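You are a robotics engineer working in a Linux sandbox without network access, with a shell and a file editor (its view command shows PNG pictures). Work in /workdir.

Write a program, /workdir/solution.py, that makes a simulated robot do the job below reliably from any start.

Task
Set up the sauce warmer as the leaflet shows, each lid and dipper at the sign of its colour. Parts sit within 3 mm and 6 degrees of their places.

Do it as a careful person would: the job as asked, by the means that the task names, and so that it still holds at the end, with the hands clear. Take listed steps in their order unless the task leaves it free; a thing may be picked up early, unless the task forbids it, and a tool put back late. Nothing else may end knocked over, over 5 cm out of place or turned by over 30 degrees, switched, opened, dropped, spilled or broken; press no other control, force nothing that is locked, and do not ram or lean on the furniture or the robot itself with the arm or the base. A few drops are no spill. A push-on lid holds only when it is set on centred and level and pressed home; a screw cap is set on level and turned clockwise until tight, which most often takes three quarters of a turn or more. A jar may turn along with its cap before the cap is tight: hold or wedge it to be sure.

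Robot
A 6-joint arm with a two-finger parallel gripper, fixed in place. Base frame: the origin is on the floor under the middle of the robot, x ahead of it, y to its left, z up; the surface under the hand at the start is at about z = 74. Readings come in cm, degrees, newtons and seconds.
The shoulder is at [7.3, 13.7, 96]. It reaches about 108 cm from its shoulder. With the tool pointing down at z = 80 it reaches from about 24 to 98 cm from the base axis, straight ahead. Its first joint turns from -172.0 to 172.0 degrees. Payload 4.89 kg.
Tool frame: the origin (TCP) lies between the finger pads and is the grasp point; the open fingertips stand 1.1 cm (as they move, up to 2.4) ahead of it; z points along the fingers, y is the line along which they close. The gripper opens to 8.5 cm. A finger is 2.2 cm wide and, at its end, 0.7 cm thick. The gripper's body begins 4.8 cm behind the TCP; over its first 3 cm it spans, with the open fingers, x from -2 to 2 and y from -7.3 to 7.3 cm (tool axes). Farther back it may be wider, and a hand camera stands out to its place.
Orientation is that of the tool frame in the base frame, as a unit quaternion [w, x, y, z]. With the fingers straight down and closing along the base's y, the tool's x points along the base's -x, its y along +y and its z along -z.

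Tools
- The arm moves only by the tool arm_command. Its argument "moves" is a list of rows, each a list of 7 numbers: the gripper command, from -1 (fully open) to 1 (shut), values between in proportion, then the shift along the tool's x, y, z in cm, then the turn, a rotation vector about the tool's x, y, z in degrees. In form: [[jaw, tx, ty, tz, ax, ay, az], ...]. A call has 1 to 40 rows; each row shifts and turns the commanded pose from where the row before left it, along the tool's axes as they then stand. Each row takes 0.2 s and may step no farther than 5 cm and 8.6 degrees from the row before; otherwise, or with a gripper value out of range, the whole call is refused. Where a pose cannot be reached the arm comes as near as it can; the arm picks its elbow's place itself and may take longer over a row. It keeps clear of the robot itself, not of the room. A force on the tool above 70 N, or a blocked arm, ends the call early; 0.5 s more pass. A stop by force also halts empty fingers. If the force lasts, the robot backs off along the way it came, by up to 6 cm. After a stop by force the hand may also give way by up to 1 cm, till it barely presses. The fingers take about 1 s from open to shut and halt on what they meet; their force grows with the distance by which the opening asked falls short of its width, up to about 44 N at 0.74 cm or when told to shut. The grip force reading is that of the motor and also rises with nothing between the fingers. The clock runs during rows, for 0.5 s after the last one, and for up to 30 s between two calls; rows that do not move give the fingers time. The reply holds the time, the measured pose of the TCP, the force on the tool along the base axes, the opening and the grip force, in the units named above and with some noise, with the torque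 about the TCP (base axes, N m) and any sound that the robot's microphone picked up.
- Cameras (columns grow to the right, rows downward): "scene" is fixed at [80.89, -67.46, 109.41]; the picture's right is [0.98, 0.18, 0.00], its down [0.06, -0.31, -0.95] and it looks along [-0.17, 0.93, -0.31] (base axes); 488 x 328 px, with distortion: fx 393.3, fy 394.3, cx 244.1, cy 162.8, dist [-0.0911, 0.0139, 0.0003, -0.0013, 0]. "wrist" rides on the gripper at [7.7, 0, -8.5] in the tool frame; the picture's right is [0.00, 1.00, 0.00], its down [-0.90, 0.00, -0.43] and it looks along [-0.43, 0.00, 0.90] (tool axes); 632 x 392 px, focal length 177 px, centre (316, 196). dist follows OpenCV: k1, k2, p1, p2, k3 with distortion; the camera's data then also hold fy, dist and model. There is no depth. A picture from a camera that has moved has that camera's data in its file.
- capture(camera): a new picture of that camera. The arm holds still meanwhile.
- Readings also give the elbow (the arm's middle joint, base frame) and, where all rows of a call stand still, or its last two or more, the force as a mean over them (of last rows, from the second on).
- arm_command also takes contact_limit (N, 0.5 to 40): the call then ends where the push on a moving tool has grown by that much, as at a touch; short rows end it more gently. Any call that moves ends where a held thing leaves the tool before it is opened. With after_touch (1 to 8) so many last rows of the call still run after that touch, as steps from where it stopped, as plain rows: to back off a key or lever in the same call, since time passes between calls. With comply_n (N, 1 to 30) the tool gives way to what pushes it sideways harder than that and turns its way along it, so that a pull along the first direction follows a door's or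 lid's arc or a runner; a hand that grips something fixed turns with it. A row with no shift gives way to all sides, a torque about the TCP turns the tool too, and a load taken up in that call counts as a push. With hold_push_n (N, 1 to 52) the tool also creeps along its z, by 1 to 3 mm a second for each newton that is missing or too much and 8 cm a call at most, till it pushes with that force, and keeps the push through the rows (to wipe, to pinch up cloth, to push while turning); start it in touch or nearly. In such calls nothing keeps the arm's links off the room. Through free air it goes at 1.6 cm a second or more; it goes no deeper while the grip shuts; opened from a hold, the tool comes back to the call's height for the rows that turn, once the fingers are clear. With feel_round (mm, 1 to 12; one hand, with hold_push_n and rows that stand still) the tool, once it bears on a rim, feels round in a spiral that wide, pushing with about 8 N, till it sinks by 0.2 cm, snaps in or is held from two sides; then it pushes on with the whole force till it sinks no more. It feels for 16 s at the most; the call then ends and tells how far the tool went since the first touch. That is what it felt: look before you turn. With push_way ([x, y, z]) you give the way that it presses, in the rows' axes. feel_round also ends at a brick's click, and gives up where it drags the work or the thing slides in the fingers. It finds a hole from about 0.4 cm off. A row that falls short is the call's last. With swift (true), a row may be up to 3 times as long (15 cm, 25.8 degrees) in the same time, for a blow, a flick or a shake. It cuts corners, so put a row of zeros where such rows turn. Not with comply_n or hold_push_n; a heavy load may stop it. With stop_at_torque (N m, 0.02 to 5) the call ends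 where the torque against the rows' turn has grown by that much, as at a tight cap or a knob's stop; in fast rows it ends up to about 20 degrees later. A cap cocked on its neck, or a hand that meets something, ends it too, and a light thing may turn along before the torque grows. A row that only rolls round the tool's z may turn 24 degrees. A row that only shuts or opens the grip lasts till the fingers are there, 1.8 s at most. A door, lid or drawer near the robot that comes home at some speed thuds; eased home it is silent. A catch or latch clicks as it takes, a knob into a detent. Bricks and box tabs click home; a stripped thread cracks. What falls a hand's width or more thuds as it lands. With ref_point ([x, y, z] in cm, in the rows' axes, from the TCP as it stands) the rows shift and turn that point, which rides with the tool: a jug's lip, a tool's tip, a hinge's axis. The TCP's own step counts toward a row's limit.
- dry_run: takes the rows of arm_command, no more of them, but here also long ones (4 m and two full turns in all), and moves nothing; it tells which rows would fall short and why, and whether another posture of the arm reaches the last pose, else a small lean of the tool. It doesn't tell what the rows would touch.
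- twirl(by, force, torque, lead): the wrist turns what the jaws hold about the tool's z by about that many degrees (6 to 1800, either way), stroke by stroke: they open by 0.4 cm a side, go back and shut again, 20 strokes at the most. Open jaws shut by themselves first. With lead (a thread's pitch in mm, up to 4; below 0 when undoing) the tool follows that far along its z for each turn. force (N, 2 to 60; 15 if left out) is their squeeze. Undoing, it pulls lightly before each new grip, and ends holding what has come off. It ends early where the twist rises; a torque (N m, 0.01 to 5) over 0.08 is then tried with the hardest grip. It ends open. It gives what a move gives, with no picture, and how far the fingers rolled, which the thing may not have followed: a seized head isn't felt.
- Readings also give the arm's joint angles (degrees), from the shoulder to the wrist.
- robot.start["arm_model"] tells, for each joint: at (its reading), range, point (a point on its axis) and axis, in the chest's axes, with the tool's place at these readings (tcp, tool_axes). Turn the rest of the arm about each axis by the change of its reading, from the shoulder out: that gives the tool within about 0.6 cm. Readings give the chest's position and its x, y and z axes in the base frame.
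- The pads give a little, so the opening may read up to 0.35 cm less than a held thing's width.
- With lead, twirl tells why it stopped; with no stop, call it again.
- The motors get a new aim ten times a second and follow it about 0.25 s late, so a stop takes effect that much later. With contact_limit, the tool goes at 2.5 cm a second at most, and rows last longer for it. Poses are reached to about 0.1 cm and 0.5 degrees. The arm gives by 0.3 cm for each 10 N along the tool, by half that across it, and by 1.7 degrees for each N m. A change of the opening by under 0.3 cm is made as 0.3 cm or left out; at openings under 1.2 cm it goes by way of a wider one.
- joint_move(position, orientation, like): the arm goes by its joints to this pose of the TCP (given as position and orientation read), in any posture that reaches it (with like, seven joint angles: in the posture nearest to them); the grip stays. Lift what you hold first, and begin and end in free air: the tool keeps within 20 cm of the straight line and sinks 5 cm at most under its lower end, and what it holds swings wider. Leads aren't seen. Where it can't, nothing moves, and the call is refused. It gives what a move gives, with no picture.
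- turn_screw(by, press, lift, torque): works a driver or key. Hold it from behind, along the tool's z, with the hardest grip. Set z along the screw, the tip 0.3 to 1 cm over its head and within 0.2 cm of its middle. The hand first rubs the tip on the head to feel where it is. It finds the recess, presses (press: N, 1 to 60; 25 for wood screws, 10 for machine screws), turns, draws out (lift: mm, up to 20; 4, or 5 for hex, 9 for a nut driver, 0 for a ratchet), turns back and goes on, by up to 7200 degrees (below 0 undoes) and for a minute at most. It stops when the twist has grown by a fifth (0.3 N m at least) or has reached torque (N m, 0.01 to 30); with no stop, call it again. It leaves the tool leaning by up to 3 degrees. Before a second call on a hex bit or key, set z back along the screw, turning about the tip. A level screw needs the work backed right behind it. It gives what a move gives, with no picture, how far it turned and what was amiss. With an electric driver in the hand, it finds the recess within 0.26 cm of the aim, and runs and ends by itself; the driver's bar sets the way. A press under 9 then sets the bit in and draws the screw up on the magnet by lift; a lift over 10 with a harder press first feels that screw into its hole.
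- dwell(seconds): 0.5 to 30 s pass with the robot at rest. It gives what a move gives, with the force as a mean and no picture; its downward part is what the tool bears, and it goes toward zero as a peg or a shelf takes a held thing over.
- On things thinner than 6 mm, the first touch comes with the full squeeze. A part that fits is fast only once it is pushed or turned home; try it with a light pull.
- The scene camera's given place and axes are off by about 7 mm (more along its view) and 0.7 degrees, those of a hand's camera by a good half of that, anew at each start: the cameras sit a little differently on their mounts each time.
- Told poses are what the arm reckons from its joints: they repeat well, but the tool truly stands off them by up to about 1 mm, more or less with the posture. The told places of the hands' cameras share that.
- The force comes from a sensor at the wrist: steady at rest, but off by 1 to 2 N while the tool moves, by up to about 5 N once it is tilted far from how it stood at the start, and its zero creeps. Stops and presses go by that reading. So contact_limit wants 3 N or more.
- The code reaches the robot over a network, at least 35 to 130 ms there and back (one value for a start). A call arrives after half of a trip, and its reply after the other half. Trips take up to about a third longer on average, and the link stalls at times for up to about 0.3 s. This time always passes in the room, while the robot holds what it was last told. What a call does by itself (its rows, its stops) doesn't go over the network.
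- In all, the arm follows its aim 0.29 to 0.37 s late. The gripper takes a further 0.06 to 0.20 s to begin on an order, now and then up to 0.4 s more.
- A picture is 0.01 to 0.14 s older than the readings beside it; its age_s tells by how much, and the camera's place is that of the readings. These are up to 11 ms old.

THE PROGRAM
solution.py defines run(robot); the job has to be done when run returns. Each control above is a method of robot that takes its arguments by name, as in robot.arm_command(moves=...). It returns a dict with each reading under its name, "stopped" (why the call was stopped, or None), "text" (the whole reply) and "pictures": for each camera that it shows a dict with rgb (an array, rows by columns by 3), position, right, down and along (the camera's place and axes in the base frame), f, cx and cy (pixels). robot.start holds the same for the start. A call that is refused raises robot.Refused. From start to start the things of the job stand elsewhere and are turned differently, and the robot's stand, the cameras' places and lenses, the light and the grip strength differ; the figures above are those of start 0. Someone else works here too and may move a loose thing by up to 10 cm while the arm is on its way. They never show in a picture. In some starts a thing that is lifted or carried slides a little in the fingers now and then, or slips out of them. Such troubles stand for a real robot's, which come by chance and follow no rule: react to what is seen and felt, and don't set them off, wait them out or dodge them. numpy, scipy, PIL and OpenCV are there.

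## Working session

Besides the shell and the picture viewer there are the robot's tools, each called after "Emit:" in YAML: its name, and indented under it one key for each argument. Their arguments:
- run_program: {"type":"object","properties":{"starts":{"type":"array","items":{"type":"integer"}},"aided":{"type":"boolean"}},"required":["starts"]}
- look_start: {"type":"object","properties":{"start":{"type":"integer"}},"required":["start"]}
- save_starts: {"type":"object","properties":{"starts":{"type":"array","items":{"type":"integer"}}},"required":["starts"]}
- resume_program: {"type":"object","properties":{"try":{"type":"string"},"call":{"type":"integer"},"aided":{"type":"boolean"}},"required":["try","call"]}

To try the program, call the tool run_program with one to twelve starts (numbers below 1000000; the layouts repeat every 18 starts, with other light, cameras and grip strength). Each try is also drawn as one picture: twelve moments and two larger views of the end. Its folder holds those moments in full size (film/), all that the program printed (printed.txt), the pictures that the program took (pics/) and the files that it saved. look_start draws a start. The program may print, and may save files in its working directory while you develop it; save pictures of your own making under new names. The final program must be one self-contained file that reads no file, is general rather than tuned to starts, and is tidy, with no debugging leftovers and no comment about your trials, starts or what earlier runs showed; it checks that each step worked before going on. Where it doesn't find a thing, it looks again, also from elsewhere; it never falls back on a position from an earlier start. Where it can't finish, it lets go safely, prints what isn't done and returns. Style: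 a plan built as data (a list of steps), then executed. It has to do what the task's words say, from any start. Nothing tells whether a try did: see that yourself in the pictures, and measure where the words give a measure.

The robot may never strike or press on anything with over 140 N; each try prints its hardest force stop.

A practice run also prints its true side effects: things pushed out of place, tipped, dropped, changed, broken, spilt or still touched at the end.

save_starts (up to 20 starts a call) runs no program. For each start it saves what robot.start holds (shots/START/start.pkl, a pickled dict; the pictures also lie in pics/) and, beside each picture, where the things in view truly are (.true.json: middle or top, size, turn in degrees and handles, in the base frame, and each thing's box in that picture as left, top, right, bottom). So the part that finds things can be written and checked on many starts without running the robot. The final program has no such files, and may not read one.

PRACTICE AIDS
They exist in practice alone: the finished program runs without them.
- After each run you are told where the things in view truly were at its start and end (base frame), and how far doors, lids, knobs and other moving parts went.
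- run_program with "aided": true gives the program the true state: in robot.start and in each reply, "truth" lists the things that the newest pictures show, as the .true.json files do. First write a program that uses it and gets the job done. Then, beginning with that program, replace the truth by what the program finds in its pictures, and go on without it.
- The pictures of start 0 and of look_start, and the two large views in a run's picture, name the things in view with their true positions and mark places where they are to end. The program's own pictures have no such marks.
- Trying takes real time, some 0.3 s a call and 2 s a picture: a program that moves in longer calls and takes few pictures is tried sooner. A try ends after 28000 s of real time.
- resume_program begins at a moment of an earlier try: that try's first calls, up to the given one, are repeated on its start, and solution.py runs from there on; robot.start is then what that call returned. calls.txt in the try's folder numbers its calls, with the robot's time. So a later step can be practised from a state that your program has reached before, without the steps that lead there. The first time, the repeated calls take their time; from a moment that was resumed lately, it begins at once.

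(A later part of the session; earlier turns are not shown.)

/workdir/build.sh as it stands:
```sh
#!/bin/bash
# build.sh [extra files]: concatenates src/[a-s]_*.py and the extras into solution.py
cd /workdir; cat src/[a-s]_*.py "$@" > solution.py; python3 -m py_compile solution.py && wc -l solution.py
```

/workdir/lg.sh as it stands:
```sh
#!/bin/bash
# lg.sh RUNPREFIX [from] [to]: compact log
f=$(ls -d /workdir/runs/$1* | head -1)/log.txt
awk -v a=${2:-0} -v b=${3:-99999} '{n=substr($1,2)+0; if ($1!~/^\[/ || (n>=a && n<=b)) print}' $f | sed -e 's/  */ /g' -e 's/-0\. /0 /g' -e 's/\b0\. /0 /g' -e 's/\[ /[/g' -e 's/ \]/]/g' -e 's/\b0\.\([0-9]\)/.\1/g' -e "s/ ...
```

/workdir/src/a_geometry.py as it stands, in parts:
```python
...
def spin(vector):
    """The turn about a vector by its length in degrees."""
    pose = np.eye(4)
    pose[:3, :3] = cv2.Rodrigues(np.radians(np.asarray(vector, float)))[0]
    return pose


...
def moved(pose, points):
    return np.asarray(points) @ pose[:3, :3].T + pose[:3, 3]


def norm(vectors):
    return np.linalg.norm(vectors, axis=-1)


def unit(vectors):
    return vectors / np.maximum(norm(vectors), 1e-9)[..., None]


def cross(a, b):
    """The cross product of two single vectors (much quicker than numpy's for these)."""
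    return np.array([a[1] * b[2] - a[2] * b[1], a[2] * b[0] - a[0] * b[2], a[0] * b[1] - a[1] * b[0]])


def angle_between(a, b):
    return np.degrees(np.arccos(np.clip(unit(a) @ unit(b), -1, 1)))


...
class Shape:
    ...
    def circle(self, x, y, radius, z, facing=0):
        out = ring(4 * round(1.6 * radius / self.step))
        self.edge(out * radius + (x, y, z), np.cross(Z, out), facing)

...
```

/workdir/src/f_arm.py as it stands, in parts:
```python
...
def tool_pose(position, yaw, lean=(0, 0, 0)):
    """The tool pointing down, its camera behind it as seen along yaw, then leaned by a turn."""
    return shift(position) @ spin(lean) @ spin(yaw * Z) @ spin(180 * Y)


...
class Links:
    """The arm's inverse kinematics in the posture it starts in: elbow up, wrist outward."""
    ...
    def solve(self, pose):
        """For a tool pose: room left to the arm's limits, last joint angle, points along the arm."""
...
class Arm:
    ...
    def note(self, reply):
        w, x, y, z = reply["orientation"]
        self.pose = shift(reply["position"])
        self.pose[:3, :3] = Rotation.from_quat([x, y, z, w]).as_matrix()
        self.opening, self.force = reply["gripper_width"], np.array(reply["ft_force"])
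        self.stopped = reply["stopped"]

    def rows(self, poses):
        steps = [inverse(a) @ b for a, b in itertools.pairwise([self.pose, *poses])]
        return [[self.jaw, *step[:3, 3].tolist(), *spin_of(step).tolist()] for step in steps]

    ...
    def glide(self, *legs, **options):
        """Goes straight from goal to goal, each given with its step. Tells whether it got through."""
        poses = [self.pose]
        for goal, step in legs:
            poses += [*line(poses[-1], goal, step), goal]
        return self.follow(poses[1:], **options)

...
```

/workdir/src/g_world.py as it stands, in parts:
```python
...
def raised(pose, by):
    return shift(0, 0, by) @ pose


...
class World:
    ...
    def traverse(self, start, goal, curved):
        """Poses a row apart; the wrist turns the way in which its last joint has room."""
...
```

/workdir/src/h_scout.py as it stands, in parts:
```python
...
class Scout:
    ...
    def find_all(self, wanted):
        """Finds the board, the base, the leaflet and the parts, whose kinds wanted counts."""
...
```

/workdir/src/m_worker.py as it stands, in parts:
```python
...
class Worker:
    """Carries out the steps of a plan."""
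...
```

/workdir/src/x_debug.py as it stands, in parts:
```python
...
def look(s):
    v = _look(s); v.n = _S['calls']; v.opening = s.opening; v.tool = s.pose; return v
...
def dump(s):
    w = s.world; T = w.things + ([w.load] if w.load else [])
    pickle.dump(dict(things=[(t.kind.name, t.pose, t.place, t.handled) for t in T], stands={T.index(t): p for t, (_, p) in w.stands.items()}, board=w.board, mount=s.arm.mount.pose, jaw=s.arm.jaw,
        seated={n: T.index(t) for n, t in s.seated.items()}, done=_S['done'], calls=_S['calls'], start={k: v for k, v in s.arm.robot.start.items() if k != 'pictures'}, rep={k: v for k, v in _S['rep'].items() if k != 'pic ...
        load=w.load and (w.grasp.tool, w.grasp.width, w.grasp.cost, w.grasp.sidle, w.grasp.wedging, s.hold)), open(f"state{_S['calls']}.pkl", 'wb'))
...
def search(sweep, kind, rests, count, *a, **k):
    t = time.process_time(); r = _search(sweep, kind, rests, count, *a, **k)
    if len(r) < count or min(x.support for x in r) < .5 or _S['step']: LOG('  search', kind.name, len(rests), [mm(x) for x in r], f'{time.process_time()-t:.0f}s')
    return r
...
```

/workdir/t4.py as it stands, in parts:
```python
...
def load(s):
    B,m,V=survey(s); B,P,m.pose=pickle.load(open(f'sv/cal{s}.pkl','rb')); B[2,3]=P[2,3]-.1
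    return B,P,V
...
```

View /workdir/v/a.png

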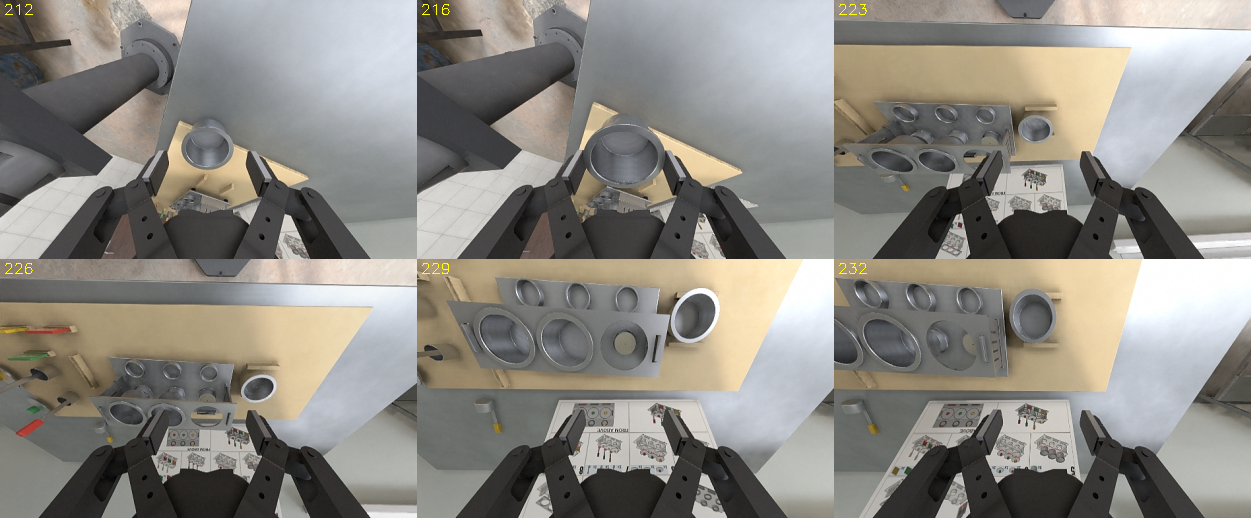

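```bash
cd /workdir; cat src/y_exp.py; ls runs/027_start2/*.pkl runs/027_start0/*.pkl | xargs -n1 basename | tr '\n' ' '; ./lg.sh 027_start2 190 207 | cut -c1-150; sed -n 196,208p runs/027_start2/calls.txt; cat ed.py
```

```text
def _run(robot):
    W = Worker(robot); W.scout.find_all(None); arm, world = W.arm, W.world
    out = open('exp.txt', 'w', buffering=1)
    def seen():
        v = arm.look(); R = arm.pose[:3,:3]
        m = max((fitted(thing.kind.shape, shift(d * R[:, 0]) @ thing.pose, [v], [], give=(.5,.5,.05,1,1,1), reaches=(6,4,3,2,1.5)) for d in (-2,-1,0,1,2)), key=lambda m: m.edges); thing.pose = m.pose
        return f"[{_S['calls']}] w{arm.opening} e{m.edges:.2f} {moved(inverse(arm.pose) @ m.pose, (0,0,5.05))}"
    thing = min((t for t in world.things if t.kind.name == 'pot'), key=lambda t: abs(moved(inverse(world.board), t.middle)[1]))
    T = world.transfer(thing, thing.kind.equivalents(W.seat(make_plan()[6])), arm.pose); thing.pose = T.source; g = T.grasp
    arm.set_opening(8.5); travel(arm, world, way_in(thing.pose, g)[0]); print('far', g.sidle, heading(inverse(world.board) @ arm.pose), seen(), file=out)
    far, beside, tool = way_in(thing.pose, g)
    arm.glide((far, .5), (beside, .4), contact_limit=8); print('beside', seen(), file=out)
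    for k in (.5, .3, .15, 0):
        arm.glide((tool @ shift(g.sidle * k, 0, 0), .3), contact_limit=8); print(k, seen(), file=out)
    for a in range(0, 50, 4):
        arm.glide((nudged(tool, (0,0,0), a * Z), .3)); s = seen()
        if abs(moved(inverse(arm.pose) @ thing.pose, (0,0,5.05))[0]) > .9: print('off', s, file=out); continue
        arm.set_opening(7.5); w = arm.opening; arm.set_opening(8.5); print(a, w, s, file=out)
fits.pkl state107.pkl state127.pkl state144.pkl state173.pkl state190.pkl state208.pkl state232.pkl state268.pkl state304.pkl state51.pkl state69.pkl state86.pkl fits.pkl state112.pkl state141.pkl state158.pkl state180.pkl state197.pkl state269.pkl state287.pkl state305.pkl state322.pkl state339.pkl state360.pkl state381.pkl state402.pkl state422.pkl state439.pkl state476.pkl state488.pkl state500.pkl state51.pkl state512.pkl state524.pkl state68.pkl state89.pkl [191] hold w8.35 e0.68 c1.0 s0.5 [-.02 .01 -.03] [.2 .4 0]
[191] refit base True e0.71 c1.0 s0.2 [.12 -.01 0] [0 .1 .1]
[193] hold w8.35 e0.68 c1.0 s0.5 [-.01 .02 -.03] [.2 .5 0]
[194] home True [-.02 .04 .88] no stop
[197] refit pot True e0.70 c1.0 s0.5 [-.12 0 0] [.2 -.3 0]
[197] SITS left pot True [-.12 .04 0] [.2 -.3 0]
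[197] middle pot: pick at [-42.7 -15.6 2.7] tilt 0 cost .0 w8.3 lean 0/0 clr 1.9/2.3
[205] hold w8.17 e0.75 c1.0 s0.4 [-.07 .01 .06] [-.1 -.3 0]
[207] CMD {} stopped in row 7: the held thing left the tool| ['heard: thud']
[207] TROUBLE the arm was stopped on its way: stopped in row 7: the held thing left the tool
196 400.2 s arm_command
197 400.3 s capture
198 401.9 s arm_command
199 401.9 s dry_run
200 406.3 s arm_command
201 406.3 s capture
202 413.2 s arm_command
203 414.7 s arm_command
204 417.6 s arm_command
205 417.6 s capture
206 418.2 s dry_run
207 420.0 s arm_command
208 421.5 s arm_command
def sub(path, a, b, n=1):
    path = '/workdir/src/' + [f for f in sorted(__import__('os').listdir('/workdir/src')) if f.startswith(path)][0]
    s = open(path).read(); assert s.count(a) >= 1, (path, a); assert n == 0 or s.count(a) == 1, ('ambiguous', path, a); open(path, 'w').write(s.replace(a, b))
```

```bash
cd /workdir; cat > src/y_exp.py <<'EOF'
def _run(robot):
    W = Worker(robot); W.scout.find_all(None); arm, world = W.arm, W.world
    out = open('exp.txt', 'w', buffering=1)
    arm.note(robot.r.start) if 'orientation' in robot.r.start else None
    arm.jaw = 1 - 2 * 7.5 / 8.5
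    rep = robot.dwell(seconds=0.5); arm.note(rep)
    for k in range(8):
        rep = robot.dwell(seconds=2); arm.note(rep); print(rep['clock'], arm.opening, rep['grip_force'], arm.force, arm.stopped, file=out)
    p = arm.pose
    for k in range(6):
        ok = arm.glide((raised(p, 12), 3), (raised(p, 12), 3), (p, 3)); print('updown', ok, arm.opening, arm.force, arm.stopped, file=out)
        if not ok: break
EOF
echo runs/027_start2/state197.pkl > resume.txt; ./build.sh src/x_debug.py src/y_exp.py
```

```text
1807 solution.py
```

Emit:
resume_program:
  try: "027_start2"
  call: 205

```text
start 2: the program ran to its end; ended at 441 s after 10 calls; force stops 0; side effects: none; picture: runs/028_start2/film.png
truly, at the start (base frame, cm): warmer base middle [61.6, 30.1, 77.0], turned -55.0 degrees; warming candle middle [44.1, 26.1, 76.1], turned -144.0 degrees; sauce pot middle [17.0, 44.3, 77.6], turned 23.0 degrees; yellow knob lid middle [85.8, -2.3, 76.6], turned -45.0 degrees; yellow dipper middle [89.4, 13.2, 82.0], turned 146.0 degrees; yellow dhal sign middle [70.0, -4.2, 77.2], turned -45.0 degrees; warming candle middle [46.1, 11.5, 75.7], turned 106.0 degrees; sauce pot middle [23.2, 55.0, 77.2], turned -45.0 degrees; green knob lid middle [97.2, 3.1, 76.6], turned -104.0 degrees; green dipper middle [79.8, 2.6, 82.0], turned -151.0 degrees; green chutney sign middle [73.9, -0.4, 77.2], turned -45.0 degrees; warming candle middle [65.6, -8.3, 75.7], turned 162.0 degrees; sauce pot middle [42.2, 62.6, 77.6], turned -165.0 degrees; red knob lid middle [79.3, -15.6, 76.6], turned 62.0 degrees; red dipper middle [80.2, 10.8, 82.0], turned -137.0 degrees; red sambal sign middle [63.6, 2.1, 77.2], turned -45.0 degrees
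truly, at the end (base frame, cm): warmer base middle [61.6, 30.1, 77.0], turned -55.0 degrees; sauce pot middle [14.7, 49.1, 78.1], turned 27.0 degrees; yellow knob lid middle [85.8, -2.3, 76.6], turned -45.0 degrees; yellow dipper middle [89.4, 13.2, 82.0], turned 146.0 degrees; yellow dhal sign middle [70.0, -4.2, 77.2], turned -45.0 degrees; sauce pot middle [23.2, 55.0, 77.2], turned -45.0 degrees; green knob lid middle [97.2, 3.1, 76.6], turned -104.0 degrees; green dipper middle [79.8, 2.6, 82.0], turned -151.0 degrees; green chutney sign middle [73.9, -0.4, 77.2], turned -45.0 degrees; warming candle middle [60.7, 29.5, 77.9], turned -152.0 degrees; sauce pot middle [55.6, 37.0, 83.0], turned 133.0 degrees; red knob lid middle [79.3, -15.6, 76.6], turned 62.0 degrees; red dipper middle [80.2, 10.8, 82.0], turned -137.0 degrees; red sambal sign middle [63.6, 2.1, 77.2], turned -45.0 degrees; end panel middle [52.8, 41.1, 81.4], turned -55.0 degrees; end panel middle [68.8, 18.1, 81.4], turned -55.0 degrees
```

```bash
cd /workdir; cat runs/028_start2/exp.txt; cat runs/028_start2/log.txt | cut -c1-200; tail -12 runs/028_start2/calls.txt
```

```text
421.4 8.17 34.3 [-0.4  0.2 -2. ] None
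423.9 8.17 34.6 [-0.5 -0.2 -1.8] None
426.5 8.17 34.6 [-0.7 -0.1 -2.1] None
429.1 8.17 34.3 [-0.5  0.5 -1.8] None
431.6 8.17 34.2 [-0.4  0.3 -1.7] None
434.2 8.17 34.0 [-0.5  0.4 -1.9] None
436.8 8.17 34.0 [-0.8  0.4 -1.9] None
439.4 8.17 33.7 [-0.6  0.3 -2. ] None
updown False 7.52 [-1.   0.4 -0.5] stopped in row 6: the held thing left the tool; the commanded pose is now the measured one
[207]    CMD {} stopped in row 6: the held thing left the tool; the commanded pose is now the measured one | ['heard: thud']
[207] END 29s real, cpu 1s, clock 440.9
204 417.6 s arm_command
205 417.6 s capture
206 418.8 s dwell
207 421.4 s dwell
208 423.9 s dwell
209 426.5 s dwell
210 429.1 s dwell
211 431.6 s dwell
212 434.2 s dwell
213 436.8 s dwell
214 439.4 s dwell
215 440.9 s arm_command
```

```bash
cd /workdir; cat > src/y_exp.py <<'EOF'
def _run(robot):
    W = Worker(robot); W.scout.find_all(None); arm, world = W.arm, W.world
    out = open('exp.txt', 'w', buffering=1)
    arm.jaw = 1 - 2 * 7.5 / 8.5
    rep = robot.dwell(seconds=0.5); arm.note(rep)
    p = arm.pose
    for k in range(14):
        ok = arm.glide((raised(p, k + 1), .25)); print(k + 1, ok, arm.pose[2, 3], arm.opening, _S['rep']['grip_force'], arm.force, arm.stopped, file=out)
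        if not ok: break
        if k > 3: arm.look()
    else:
      for k in range(6):
        ok = arm.glide((p, 3), (raised(p, 12), 3), (raised(p, 12), 3)); print('updown', ok, arm.opening, arm.force, arm.stopped, file=out)
        if not ok: break
EOF
./build.sh src/x_debug.py src/y_exp.py
```

```text
1809 solution.py
```

Emit:
resume_program:
  try: "027_start2"
  call: 205

```text
start 2: the program ran to its end; ended at 431 s after 10 calls; force stops 0; side effects: none; picture: runs/029_start2/film.png
truly, at the start (base frame, cm): warmer base middle [61.6, 30.1, 77.0], turned -55.0 degrees; warming candle middle [44.1, 26.1, 76.1], turned -144.0 degrees; sauce pot middle [17.0, 44.3, 77.6], turned 23.0 degrees; yellow knob lid middle [85.8, -2.3, 76.6], turned -45.0 degrees; yellow dipper middle [89.4, 13.2, 82.0], turned 146.0 degrees; yellow dhal sign middle [70.0, -4.2, 77.2], turned -45.0 degrees; warming candle middle [46.1, 11.5, 75.7], turned 106.0 degrees; sauce pot middle [23.2, 55.0, 77.2], turned -45.0 degrees; green knob lid middle [97.2, 3.1, 76.6], turned -104.0 degrees; green dipper middle [79.8, 2.6, 82.0], turned -151.0 degrees; green chutney sign middle [73.9, -0.4, 77.2], turned -45.0 degrees; warming candle middle [65.6, -8.3, 75.7], turned 162.0 degrees; sauce pot middle [42.2, 62.6, 77.6], turned -165.0 degrees; red knob lid middle [79.3, -15.6, 76.6], turned 62.0 degrees; red dipper middle [80.2, 10.8, 82.0], turned -137.0 degrees; red sambal sign middle [63.6, 2.1, 77.2], turned -45.0 degrees
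truly, at the end (base frame, cm): warmer base middle [61.6, 30.1, 77.0], turned -55.0 degrees; sauce pot middle [17.0, 44.3, 77.6], turned 21.0 degrees; yellow knob lid middle [85.8, -2.3, 76.6], turned -45.0 degrees; yellow dipper middle [89.4, 13.2, 82.0], turned 146.0 degrees; yellow dhal sign middle [70.0, -4.2, 77.2], turned -45.0 degrees; sauce pot middle [23.2, 55.0, 77.2], turned -45.0 degrees; green knob lid middle [97.2, 3.1, 76.6], turned -104.0 degrees; green dipper middle [79.8, 2.6, 82.0], turned -151.0 degrees; green chutney sign middle [73.9, -0.4, 77.2], turned -45.0 degrees; warming candle middle [60.7, 29.5, 77.9], turned -152.0 degrees; sauce pot middle [55.6, 37.0, 83.0], turned 133.0 degrees; red knob lid middle [79.3, -15.6, 76.6], turned 62.0 degrees; red dipper middle [80.2, 10.8, 82.0], turned -137.0 degrees; red sambal sign middle [63.6, 2.1, 77.2], turned -45.0 degrees; end panel middle [52.8, 41.1, 81.4], turned -55.0 degrees; end panel middle [68.8, 18.1, 81.4], turned -55.0 degrees
```

```bash
cd /workdir; cat runs/029_start2/exp.txt
```

```text
1 True 85.65 8.17 34.5 [-1.   0.3 -1.8] None
2 True 86.61 8.17 34.3 [-0.6  0.2 -1.8] None
3 True 87.66 8.17 33.8 [-0.7 -0.4 -2.1] None
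4 True 88.59 8.17 34.1 [-0.5  0.4 -1.9] None
5 True 89.53 8.17 33.9 [-0.6  0.5 -1.6] None
6 True 90.7 8.17 34.3 [-0.3 -0.1 -1.5] None
7 False 91.6 7.52 0.1 [-0.9  0.3 -1.2] stopped in row 5: the held thing left the tool; the commanded pose is now the measured one
```

```bash
cd /workdir
cat > src/y_exp.py <<'EOF'
def _run(robot):
    import re
    W = Worker(robot); arm, world = W.arm, W.world
    rng = np.random.default_rng(1); out = []
    t0 = time.time()
    while len(out) < 500:
        r = rng.uniform(25, 100) if rng.random() < .4 else rng.uniform(25, 60); b = rng.uniform(-75, 75); z = rng.uniform(76, 128)
        lean = unit(np.r_[rng.normal(size=2), 0]) * rng.uniform(0, 70)
        pose = tool_pose(moved(spin(b * Z), (r, 0, z)), rng.uniform(-180, 180), lean)
        if arm.links.solve(pose)[0] < -3: continue
        poses = world.traverse(arm.pose, pose, True); poses = poses[::-(len(poses) // 10 + 1)][::-1]
        try: text = robot.r.dry_run(moves=arm.rows(poses))['text']
        except Exception as e: text = 'ERR ' + str(e)
        out.append((poses, text))
    pickle.dump((out, {k: v for k, v in robot.start.items() if k != 'pictures'}), open('dry.pkl', 'wb')); _S['rep'] = {}
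EOF
rm resume.txt; ./build.sh src/x_debug.py src/y_exp.py
```

```text
1810 solution.py
```

Emit:
run_program:
  starts: [1]

```text
start 1: the program ran to its end; ended at 24 s after 500 calls; force stops 0; side effects: none; picture: runs/030_start1/film.png
truly, at the start (base frame, cm): warmer base middle [45.5, -23.5, 77.0], turned -90.0 degrees; warming candle middle [32.9, -21.4, 76.1], turned 179.0 degrees; sauce pot middle [27.0, 17.4, 77.6], turned 14.0 degrees; yellow knob lid middle [39.9, -65.7, 76.6], turned 138.0 degrees; yellow dipper middle [64.1, -53.0, 75.9], turned -90.0 degrees; yellow dhal sign middle [26.5, -52.5, 77.2], turned -90.0 degrees; warming candle middle [20.5, -7.5, 75.7], turned -27.0 degrees; sauce pot middle [38.4, 19.7, 77.6], turned -81.0 degrees; green knob lid middle [52.8, -65.7, 76.6], turned 45.0 degrees; green dipper middle [38.7, -49.5, 82.0], turned -6.0 degrees; green chutney sign middle [32.0, -52.5, 77.2], turned -90.0 degrees; warming candle middle [22.7, -35.2, 76.1], turned -114.0 degrees; sauce pot middle [54.9, 22.3, 77.2], turned 48.0 degrees; red knob lid middle [26.3, -68.8, 76.3], turned -72.0 degrees; red dipper middle [45.4, -52.5, 82.0], turned -90.0 degrees; red sambal sign middle [26.5, -43.5, 77.2], turned -90.0 degrees
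truly, at the end (base frame, cm): warmer base middle [45.5, -23.5, 77.0], turned -90.0 degrees; warming candle middle [32.9, -21.4, 76.1], turned 179.0 degrees; sauce pot middle [27.0, 17.4, 77.6], turned 14.0 degrees; yellow knob lid middle [39.9, -65.7, 76.6], turned 138.0 degrees; yellow dipper middle [64.1, -53.0, 75.9], turned -90.0 degrees; yellow dhal sign middle [26.5, -52.5, 77.2], turned -90.0 degrees; warming candle middle [20.5, -7.5, 75.7], turned -27.0 degrees; sauce pot middle [38.4, 19.7, 77.6], turned -81.0 degrees; green knob lid middle [52.8, -65.7, 76.6], turned 45.0 degrees; green dipper middle [38.7, -49.5, 82.0], turned -6.0 degrees; green chutney sign middle [32.0, -52.5, 77.2], turned -90.0 degrees; warming candle middle [22.7, -35.2, 76.1], turned -114.0 degrees; sauce pot middle [54.9, 22.3, 77.2], turned 48.0 degrees; red knob lid middle [26.3, -68.8, 76.3], turned -72.0 degrees; red dipper middle [45.4, -52.5, 82.0], turned -90.0 degrees; red sambal sign middle [26.5, -43.5, 77.2], turned -90.0 degrees
```

```bash
cd /workdir; cat > t13.py <<'EOF'
from dev import *
import re, collections
out, start = pickle.load(open('runs/030_start1/dry.pkl','rb')); L = Links(start)
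print({k: np.round(v,1).tolist() for k,v in start['arm_model'].items() if k in('range','point','axis','at')})
print(vars(L))
seen=set()
rows=[]
for poses,text in out:
    m=re.search(r'would fall short: row ([\d, ]+)\(row \d+: ([^;]*)',text); bad=set(map(int,re.findall(r'\d+',m.group(1)))) if m else set()
    why=m.group(2) if m else text[:25]
    if why not in seen: seen.add(why); print(text[:330])
    first=min(bad) if bad else 99
    for i,p in enumerate(poses,1):
        if i>first: break
        room,roll,pts=L.solve(p); wrist,joint,fe,elbow=pts[0],pts[2],pts[4],pts[-1]
        along=p[:3,2]; fore=unit(fe-elbow); back=unit(joint-wrist); side=unit(joint-fe)
        rows.append((i==first, why if i==first else '', room, roll, norm(fe-L.shoulder), np.degrees(np.arctan2(cross(fore,-back)@side, fore@-back)), angle_between(side,along), np.degrees(np.arcsin(unit(elbow-L.shoulder)[2])), p))
pickle.dump(rows,open('v/dry.pkl','wb'))
print(collections.Counter((r[1], r[2]>0) for r in rows))
import matplotlib; matplotlib.use('Agg'); import matplotlib.pyplot as P
EOF
python3 t13.py
```

```text
{'at': [-70.9, -15.0, 0.0, 120.3, 105.4, 90.1, -71.0], 'range': [[-170.0, 170.0], [-95.0, 112.0], [0.0, 0.0], [2.0, 164.0], [-66.0, 273.0], [-170.0, 170.0], [-175.0, 175.0]], 'point': [[6.0, 0.0, 0.0], [19.0, 4.5, 0.0], [19.0, 4.5, 0.0], [3.1, 10.6, 41.0], [15.4, -25.1, 30.7], [27.4, -21.0, 30.7], [30.7, -30.4, 20.8]], 'axis': [[0.0, 0.0, 1.0], [0.9, 0.3, 0.0], [0.0, 0.0, 0.0], [0.9, 0.3, 0.0], [-0.9, -0.3, 0.0], [-0.3, 0.9, -0.0], [-0.0, -0.0, -1.0]]}
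{'shoulder': array([ 5.98, -0.01, 95.99]), 'upper': np.float64(42.501999718492165), 'fore': np.float64(39.20622649972687), 'offset': np.float64(13.396410000000003), 'hand': np.float64(24.208924999999997), 'knuckle': np.float64(9.99500277079893)}
would fall short: row 9 (row 9: the arm would meet the robot's body; short by 2.5 cm and 2.0 degrees; no clear posture reaches the last pose from here; it does with the tool turned by [-7.0, 12.0, -5.0] degrees about the base axes)
every row is in reach
Counter({('', np.True_): 4031, ('', np.False_): 52, ("the arm would meet the robot's body", np.True_): 25, ("the arm would meet the robot's body", np.False_): 9})Traceback (most recent call last):
  File "/workdir/t13.py", line 20, in <module>
    import matplotlib; matplotlib.use('Agg'); import matplotlib.pyplot as P
    ^^^^^^^^^^^^^^^^^
ModuleNotFoundError: No module named 'matplotlib'
```

```bash
cd /workdir; cat > t14.py <<'EOF'
from dev import *
rows=pickle.load(open('v/dry.pkl','rb'))
print('bad: room roll span q4 q5 upperElev')
for r in sorted((r for r in rows if r[0]),key=lambda r:r[5]): print(np.round(r[2:8],0), np.round(r[8][:3,3]))
ok=np.array([r[2:8] for r in rows if not r[0]]); print(ok.min(0),ok.max(0))
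im=np.full((600,900,3),255,np.uint8)
for r in sorted(rows,key=lambda r:r[0]): cv2.circle(im,(int((r[5]+180)*2.5),int(r[6]*3.3)),3 if r[0] else 1,(0,0,255) if r[0] else (0,120,0),-1)
cv2.imwrite('v/a.png',im)
EOF
python3 t14.py
```

```text
bad: room roll span q4 q5 upperElev
[ -0.  33.  18. -95. 106.  61.] [ 31.  26. 106.]
[  -8. -107.   10.  -86.   84.   64.] [ 37. -10.  90.]
[  1.  45.  22. -61. 148.  85.] [33. 16. 94.]
[  -3. -176.   25.  -58.   53.   72.] [ 16. -43.  98.]
[ 12.  67.  35. -41.  95.  59.] [ 31.  31. 111.]
[  2.  45.  21. -38. 103.  44.] [16. 25. 98.]
[  3. -52.  21. -36. 122.  51.] [24. 17. 98.]
[  8. -36.  26. -27. 109.  63.] [24. 21. 95.]
[ 18. -33.  39. -25.  86.  68.] [ 28.  34. 106.]
[ 11. -78.  29. -20.  73.  61.] [ 13. -33.  97.]
[  9.  69.  50. -17.  56.  73.] [ 19. -49. 122.]
[   4. -142.   48.  -16.   43.   68.] [ 14.  49. 126.]
[ -2. -31.  39. -16. 123.  37.] [ 17.  20. 125.]
[ -0. -48.  18. -11.  82.  38.] [ 23. -14.  89.]
[ 8. 69. 39. -8. 54. 69.] [ 22. -39. 108.]
[  1.  49.  27.  -7. 148.  69.] [28. -7. 99.]
[  4. -66.  51.  -6.  43.  74.] [ 16. -57.  99.]
[ 18. -74.  40.  -5.  95.  69.] [ 19.  30. 104.]
[  8.  20.  43.  -2. 124.  53.] [ 28.  16. 120.]
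[  2. 124.  42.  -2.  95.  44.] [ 20.  23. 118.]
[   2. -163.   46.   -0.   96.   50.] [ 22.  24. 121.]
[  0. 168.  39.   1.  91.  49.] [ 16.  25. 111.]
[  9.  52.  35.   4. 110.  54.] [ 20.  16. 104.]
[ -2.  57.  33.  11. 156.  53.] [ 16. -19. 113.]
[ -0. -80.  18.  14.  39.  66.] [38. -8. 92.]
[ 12. -11.  41.  14.  65.  63.] [ 19. -30. 108.]
[  1. 128.  19.  15.  51.  57.] [13. 28. 92.]
[   5. -145.   43.   20.  135.   70.] [ 28.  13. 112.]
[  12. -131.   40.   26.   68.   60.] [ 21. -23. 108.]
[ 16. 117.  56.  28.  77.  68.] [ 20. -30. 123.]
[  -0. -116.   53.   30.   72.   48.] [ 22. -21. 127.]
[-4. 19. 24. 39. 48. 27.] [ 13. -29.  99.]
[  3. 133.  50.  58.  66.  50.] [ 25. -14. 121.]
[  5. -84.  53.  58.  75.  54.] [ 21. -14. 123.]
[  -6.79 -175.35   15.86 -152.45   26.71   15.21] [ 20.   173.3   82.09  83.8  157.74  89.98]
```

```bash
cd /workdir; cat > t14.py <<'EOF'
from dev import *
rows=pickle.load(open('v/dry.pkl','rb')); out, start = pickle.load(open('runs/030_start1/dry.pkl','rb')); L = Links(start)
def feats(p):
    room,roll,pts=L.solve(p); wrist,joint,fe,elbow=pts[0],pts[2],pts[4],pts[-1]; side=unit(joint-fe)
    upper=np.linspace(L.shoulder,elbow,20)+13.7*side
    def d(P,Q): return norm(np.atleast_2d(P)[:,None]-Q).min()
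    hand=np.linspace(wrist,p[:3,3],10); cam=moved(p,(8.4,0,-10.2))
    return [room,d(wrist,upper),d(joint,upper),d(hand,upper),d(cam,upper),norm(wrist[:2]),wrist[2],norm(joint[:2]),joint[2],norm(fe[:2]),fe[2],norm(elbow[:2]),elbow[2]]
F=np.array([feats(r[8]) for r in rows]); bad=np.array([r[0] for r in rows])
print('room dW dJ dH dC | rW zW rJ zJ rF zF rE zE'); print(np.round(F[bad][np.argsort(F[bad,3])]).astype(int))
for k in range(1,5): print(k, np.sort(F[~bad,k])[[0,2,5,10,20,50,100]].round(1))
EOF
python3 t14.py
```

```text
room dW dJ dH dC | rW zW rJ zJ rF zF rE zE
[[  1  20  18  13  21  27 105  22 112  17 112  17 131]
 [ -4  21  22  14  17  15 114  16 120   5 120  44 115]
 [  0  22  16  14  10  24 113  20 113   8 113  34 122]
 [  0  18  16  15   8  26 101  23 109  13 109  19 135]
 [ -8  19   9  19  26  26 109  20 104  11 104  15 134]
 [  3  41  38  22  34  24 139  20 145   8 145  30 129]
 [ 12  39  34  22  29  31 127  25 132  16 132  24 133]
 [  5  43  39  22  28  25 143  20 148   9 148  28 130]
 [  9  37  30  24  23  31 127  22 128  19 128  20 130]
 [  2  28  19  25  18  22 119  14 115  12 115  28 125]
 [  0  25  16  25  26  23 118  19 110  16 110  16 133]
 [  3  29  19  26  24  25 118  17 115  15 115  23 129]
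 [ 11  35  26  27  26  30 120  23 120  15 120  24 133]
 [  8  33  24  28  24  32 118  23 117  21 117  15 134]
 [ 12  41  34  28  26  33 129  26 132  18 132  22 134]
 [  0  41  33  28  40  27 135  18 134  16 134  24 128]
 [  1  31  24  28  20  36 111  28 115  24 115   9 136]
 [  1  30  20  30  26  34 107  25 106  24 106   4 138]
 [ 18  43  34  32  36  38 128  29 129  28 129  12 136]
 [ -2  34  29  32  24  32 123  25 126  18 126  21 130]
 [ -3  33  23  33  42  31 116  24 113  17 113  17 136]
 [  2  43  35  33  41  23 141  15 137  12 137  26 125]
 [  0  47  39  33  40  23 150  19 149   7 149  30 128]
 [  5  42  35  35  44  39 127  31 132  29 132  11 136]
 [ 16  48  39  36  46  36 146  28 148  21 148  18 135]
 [  8  42  33  36  39  36 127  28 128  22 128  18 136]
 [  2  46  36  37  48  27 144  18 140  16 140  22 129]
 [  8  44  35  39  32  30 139  21 137  18 137  21 130]
 [ -2  43  33  39  35  16 141  10 135   8 135  31 122]
 [ 18  42  33  39  34  38 130  29 127  28 127  12 135]
 [ 12  40  30  40  37  32 132  24 126  22 126  17 132]
 [  4  47  37  47  54  38 141  29 138  28 138  12 135]
 [  4  48  38  48  43  56 114  47 118  44 118  11 137]
 [  9  48  38  48  47  40 141  32 138  26 138  15 137]]
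1 [19.7 22.6 23.4 24.8 26.4 28.5 31. ]
2 [14.6 14.9 15.7 17.1 18.4 20.3 22.7]
3 [13.  16.4 18.2 19.3 21.2 23.5 25.4]
4 [10.7 13.6 16.  18.  20.1 23.7 25.9]
```

```bash
cd /workdir; cat > t14.py <<'EOF'
from dev import *
rows=pickle.load(open('v/dry.pkl','rb')); out, start = pickle.load(open('runs/030_start1/dry.pkl','rb')); L = Links(start)
def pts(p):
    room,roll,q=L.solve(p); wrist,joint,fe,elbow=q[0],q[2],q[4],q[-1]; side=unit(joint-fe)
    return np.vstack([np.linspace(wrist,joint,3),np.linspace(fe,elbow,12),np.linspace(elbow,L.shoulder,12)+13.7*side, np.linspace(wrist,p[:3,3],6)])
P=np.array([pts(r[8]) for r in rows]); bad=np.array([r[0] for r in rows])
# grid search for a ball that the bad poses touch and the good ones avoid
from scipy.spatial import cKDTree
good=cKDTree(P[~bad].reshape(-1,3)); G=np.mgrid[-20:50:2,-50:50:2,90:160:2].reshape(3,-1).T.astype(float); dg=good.query(G)[0]
left=np.flatnonzero(bad)
for k in range(4):
    hit=np.array([cKDTree(P[i]).query(G)[0]<dg for i in left]); n=hit.sum(0)*(dg<22); b=np.argmax(n-dg/100); print(G[b],dg[b].round(1),n[b],len(left)); left=left[~hit[:,b]]
    if not len(left): break
print(start['joint angles'],start['position'])
for i in np.flatnonzero(bad)[:34:2]: print(P[i][[0,2,3,14]].round().astype(int).tolist())
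EOF
python3 t14.py
```

```text
[ -6. -14. 132.] 6.6 17 34
[10. -2. 96.] 9.2 5 17
[  6.  22. 120.] 1.3 2 12
[  6.   4. 142.] 2.8 2 10
[-70.9, -15.0, 0.0, 120.3, 105.4, 90.1, -71.0] [30.67, -30.45, 102.53]
[[19, 25, 127], [10, 19, 128], [18, 8, 128], [-15, -14, 130]]
[[32, -4, 123], [25, 2, 126], [16, -8, 126], [-14, 16, 130]]
[[22, 32, 141], [15, 26, 138], [23, 16, 138], [-6, -10, 135]]
[[-3, -56, 114], [1, -47, 118], [-11, -42, 118], [2, -11, 137]]
[[25, 12, 105], [18, 12, 112], [17, -1, 112], [-17, 2, 131]]
[[33, 14, 111], [24, 14, 115], [24, 0, 115], [-9, 0, 136]]
[[19, 25, 132], [12, 20, 126], [20, 9, 126], [-12, -13, 132]]
[[12, 20, 141], [4, 15, 137], [12, 4, 137], [-19, -17, 125]]
[[11, 23, 118], [4, 16, 115], [13, 7, 115], [-14, -18, 129]]
[[19, -15, 113], [19, -5, 113], [6, -5, 113], [6, 33, 122]]
[[15, 22, 144], [7, 17, 140], [14, 6, 140], [-17, -15, 129]]
[[23, 31, 127], [16, 26, 132], [25, 15, 132], [-5, -9, 136]]
[[13, 24, 135], [6, 17, 134], [14, 7, 134], [-15, -18, 128]]
[[26, -1, 109], [20, 5, 104], [10, -4, 104], [-7, 13, 134]]
[[14, -33, 146], [16, -23, 148], [3, -21, 148], [9, 16, 135]]
[[11, -21, 139], [14, -13, 145], [2, -8, 145], [18, 25, 129]]
[[15, -18, 150], [18, -8, 149], [5, -5, 149], [14, 27, 128]]
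```

View /workdir/runs/030_start1/film.png

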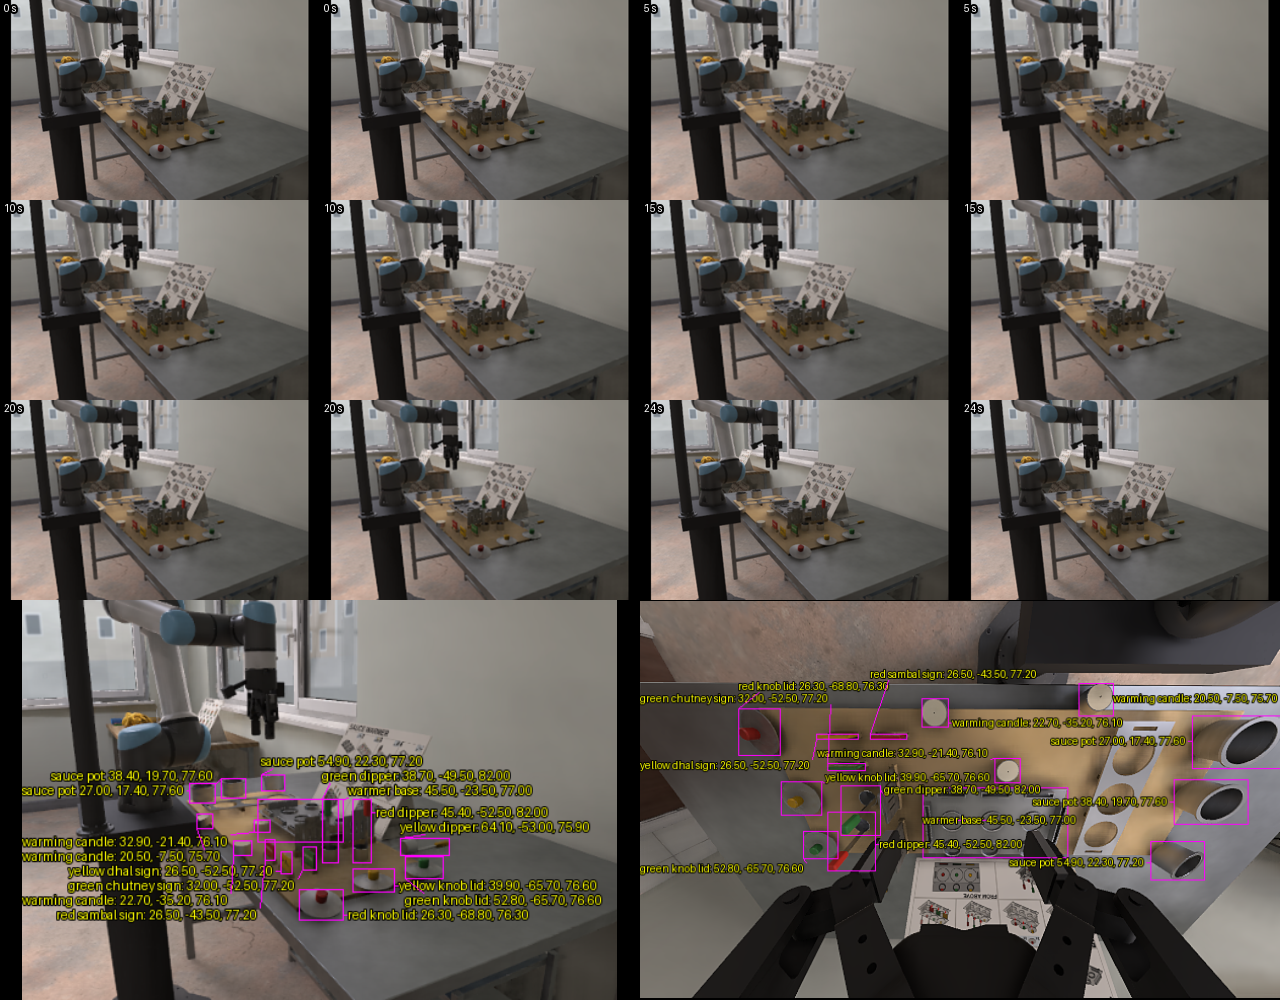

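```bash
cd /workdir; cat >> t14.py <<'EOF'
print('---')
U=P[:,14:27,:2]; gt=cKDTree(U[~bad].reshape(-1,2)); G=np.mgrid[-30:5:.5,-30:30:.5].reshape(2,-1).T; dg=gt.query(G)[0]
hit=np.array([cKDTree(U[i]).query(G)[0]<dg for i in np.flatnonzero(bad)]); n=hit.sum(0)*(dg<16)
for b in np.argsort(-n)[:5]: print(G[b],dg[b].round(1),n[b])
b=np.argmax(n); print(np.sort([cKDTree(U[i]).query(G[b])[0] for i in np.flatnonzero(bad)]).round(1))
d=norm(U[~bad]-G[b]).min(1); print(np.sort(d)[[0,1,2,5,10,20,40]].round(1))
for i in np.flatnonzero(bad)[~hit[:,b]]: print(P[i][[0,2,3,14,15]].round().astype(int).tolist(), np.round(rows[i][2:8]))
EOF
python3 t14.py | sed -n '/---/,$p'
```

```text
---
[-12.  -22.5] 11.4 11
[-12. -23.] 11.7 11
[-12.  -23.5] 11.9 11
[-12.5 -24. ] 12.5 11
[-12.5 -23. ] 11.8 11
[ 1.9  4.2  4.9  7.1  7.9  7.9  8.1  8.7 10.  10.8 11.2 14.3 14.3 14.8 15.5 19.1 22.6 24.6 25.1 26.3 35.8 35.9 35.9 35.9 36.6 36.6 36.7 37.2 37.4 37.7 38.7
 38.7 39.5 40.1]
[11.2 11.2 11.6 12.7 13.5 16.7 18.4]
[[8, -36, 127], [11, -26, 128], [-1, -22, 128], [11, 15, 136], [24, 10, 136]] [ 8. 69. 39. -8. 54. 69.]
[[32, -4, 123], [25, 2, 126], [16, -8, 126], [-14, 16, 130], [-5, 27, 130]] [ -2.  57.  33.  11. 156.  53.]
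[[22, 32, 141], [15, 26, 138], [23, 16, 138], [-6, -10, 135], [-15, 0, 135]] [   4. -142.   48.  -16.   43.   68.]
[[-3, -56, 114], [1, -47, 118], [-11, -42, 118], [2, -11, 137], [14, -16, 137]] [  4. -66.  51.  -6.  43.  74.]
[[25, 12, 105], [18, 12, 112], [17, -1, 112], [-17, 2, 131], [-16, 16, 131]] [  1. 128.  19.  15.  51.  57.]
[[7, -29, 120], [11, -20, 120], [-1, -15, 120], [15, 19, 133], [27, 13, 133]] [ 11. -78.  29. -20.  73.  61.]
[[33, 14, 111], [24, 14, 115], [24, 0, 115], [-9, 0, 136], [-9, 13, 136]] [  1.  49.  27.  -7. 148.  69.]
[[0, -15, 114], [8, -13, 120], [5, 0, 120], [43, 9, 115], [46, -4, 115]] [-4. 19. 24. 39. 48. 27.]
[[6, -31, 116], [10, -22, 113], [-2, -16, 113], [12, 12, 136], [24, 6, 136]] [  -3. -176.   25.  -58.   53.   72.]
[[8, -39, 141], [11, -30, 138], [-2, -26, 138], [10, 12, 137], [23, 8, 137]] [  9.  69.  50. -17.  56.  73.]
[[18, 30, 107], [10, 23, 106], [20, 13, 106], [3, -2, 138], [-6, 7, 138]] [  1.  45.  22. -61. 148.  85.]
[[19, -15, 113], [19, -5, 113], [6, -5, 113], [6, 33, 122], [20, 33, 122]] [ -0. -48.  18. -11.  82.  38.]
[[18, -19, 101], [18, -13, 109], [5, -12, 109], [7, 17, 135], [21, 16, 135]] [ -0. -80.  18.  14.  39.  66.]
[[23, 31, 127], [16, 26, 132], [25, 15, 132], [-5, -9, 136], [-14, 1, 136]] [   5. -145.   43.   20.  135.   70.]
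[[10, -22, 143], [14, -15, 148], [2, -9, 148], [17, 23, 130], [29, 17, 130]] [  5. -84.  53.  58.  75.  54.]
[[8, -32, 129], [11, -23, 132], [-1, -18, 132], [13, 18, 134], [26, 13, 134]] [ 12. -11.  41.  14.  65.  63.]
[[26, -1, 109], [20, 5, 104], [10, -4, 104], [-7, 13, 134], [3, 23, 134]] [  -8. -107.   10.  -86.   84.   64.]
[[19, 33, 128], [12, 26, 129], [22, 17, 129], [-5, -11, 136], [-15, -2, 136]] [ 18. -74.  40.  -5.  95.  69.]
[[14, -33, 146], [16, -23, 148], [3, -21, 148], [9, 16, 135], [22, 13, 135]] [ 16. 117.  56.  28.  77.  68.]
[[9, -30, 127], [12, -21, 132], [0, -16, 132], [14, 20, 133], [27, 15, 133]] [  12. -131.   40.   26.   68.   60.]
[[11, -21, 139], [14, -13, 145], [2, -8, 145], [18, 25, 129], [30, 19, 129]] [  3. 133.  50.  58.  66.  50.]
[[24, 30, 130], [16, 24, 127], [24, 13, 127], [-7, -9, 135], [-15, 2, 135]] [ 18. -33.  39. -25.  86.  68.]
[[15, -18, 150], [18, -8, 149], [5, -5, 149], [14, 27, 128], [27, 23, 128]] [  -0. -116.   53.   30.   72.   48.]
```

```bash
cd /workdir; cat > t14.py <<'EOF'
from dev import *
from scipy.spatial import cKDTree
rows=pickle.load(open('v/dry.pkl','rb')); out, start = pickle.load(open('runs/030_start1/dry.pkl','rb')); L = Links(start)
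def pts(p):
    room,roll,q=L.solve(p); wrist,joint,fe,elbow=q[0],q[2],q[4],q[-1]; side=unit(joint-fe)
    return np.vstack([np.linspace(wrist,joint,3),np.linspace(fe,elbow,12),elbow+7*side,np.linspace(elbow,L.shoulder,12)+13.7*side, np.linspace(wrist,p[:3,3],6)])
P=np.array([pts(r[8]) for r in rows]); bad=np.array([r[0] for r in rows])
U=P[:,:28,:2]; gt=cKDTree(U[~bad].reshape(-1,2)); G=np.mgrid[-30:5:.5,-30:30:.5].reshape(2,-1).T; dg=gt.query(G)[0]
D=np.array([cKDTree(U[i]).query(G)[0] for i in np.flatnonzero(bad)]); hit=D<dg+1; n=hit.sum(0)*(dg<16)
for b in np.argsort(-n)[:4]: print(G[b],dg[b].round(1),n[b])
b=np.argmax(n); print(np.sort(D[:,b]).round(1))
d=norm(U[~bad]-G[b]).min(1); print(np.sort(d)[[0,1,2,5,10,20,40]].round(1))
for i in np.flatnonzero(bad)[~hit[:,b]]: print(P[i][[0,2,3,14,16]].round().astype(int).tolist(), np.round(rows[i][2:8]), rows[i][8][:3,3].round())
EOF
python3 t14.py
```

```text
[ -5.  -13.5] 5.2 22
[ -4.5 -13.5] 4.7 22
[ -5. -14.] 4.9 21
[ -4.  -12.5] 4.1 21
[ 0.5  2.4  2.5  2.6  3.1  3.2  3.9  4.1  4.1  4.3  4.5  4.9  4.9  5.   5.1  5.1  5.2  5.2  5.2  5.2  5.5  6.1  6.5  8.1  8.7  9.4 10.2 13.2 13.3 14.  14.
 14.6 17.3 17.4]
[5.2 5.3 5.3 5.9 6.3 6.9 7.6]
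[[32, -4, 123], [25, 2, 126], [16, -8, 126], [-14, 16, 130], [-5, 27, 130]] [ -2.  57.  33.  11. 156.  53.] [ 16. -19. 113.]
[[25, 12, 105], [18, 12, 112], [17, -1, 112], [-17, 2, 131], [-16, 16, 131]] [  1. 128.  19.  15.  51.  57.] [13. 28. 92.]
[[33, 14, 111], [24, 14, 115], [24, 0, 115], [-9, 0, 136], [-9, 13, 136]] [  1.  49.  27.  -7. 148.  69.] [28. -7. 99.]
[[8, -39, 141], [11, -30, 138], [-2, -26, 138], [10, 12, 137], [23, 8, 137]] [  9.  69.  50. -17.  56.  73.] [ 19. -49. 122.]
[[18, 30, 107], [10, 23, 106], [20, 13, 106], [3, -2, 138], [-6, 7, 138]] [  1.  45.  22. -61. 148.  85.] [33. 16. 94.]
[[19, -15, 113], [19, -5, 113], [6, -5, 113], [6, 33, 122], [20, 33, 122]] [ -0. -48.  18. -11.  82.  38.] [ 23. -14.  89.]
[[18, -19, 101], [18, -13, 109], [5, -12, 109], [7, 17, 135], [21, 16, 135]] [ -0. -80.  18.  14.  39.  66.] [38. -8. 92.]
[[10, -22, 143], [14, -15, 148], [2, -9, 148], [17, 23, 130], [29, 17, 130]] [  5. -84.  53.  58.  75.  54.] [ 21. -14. 123.]
[[26, -1, 109], [20, 5, 104], [10, -4, 104], [-7, 13, 134], [3, 23, 134]] [  -8. -107.   10.  -86.   84.   64.] [ 37. -10.  90.]
[[14, -33, 146], [16, -23, 148], [3, -21, 148], [9, 16, 135], [22, 13, 135]] [ 16. 117.  56.  28.  77.  68.] [ 20. -30. 123.]
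[[11, -21, 139], [14, -13, 145], [2, -8, 145], [18, 25, 129], [30, 19, 129]] [  3. 133.  50.  58.  66.  50.] [ 25. -14. 121.]
[[15, -18, 150], [18, -8, 149], [5, -5, 149], [14, 27, 128], [27, 23, 128]] [  -0. -116.   53.   30.   72.   48.] [ 22. -21. 127.]
```

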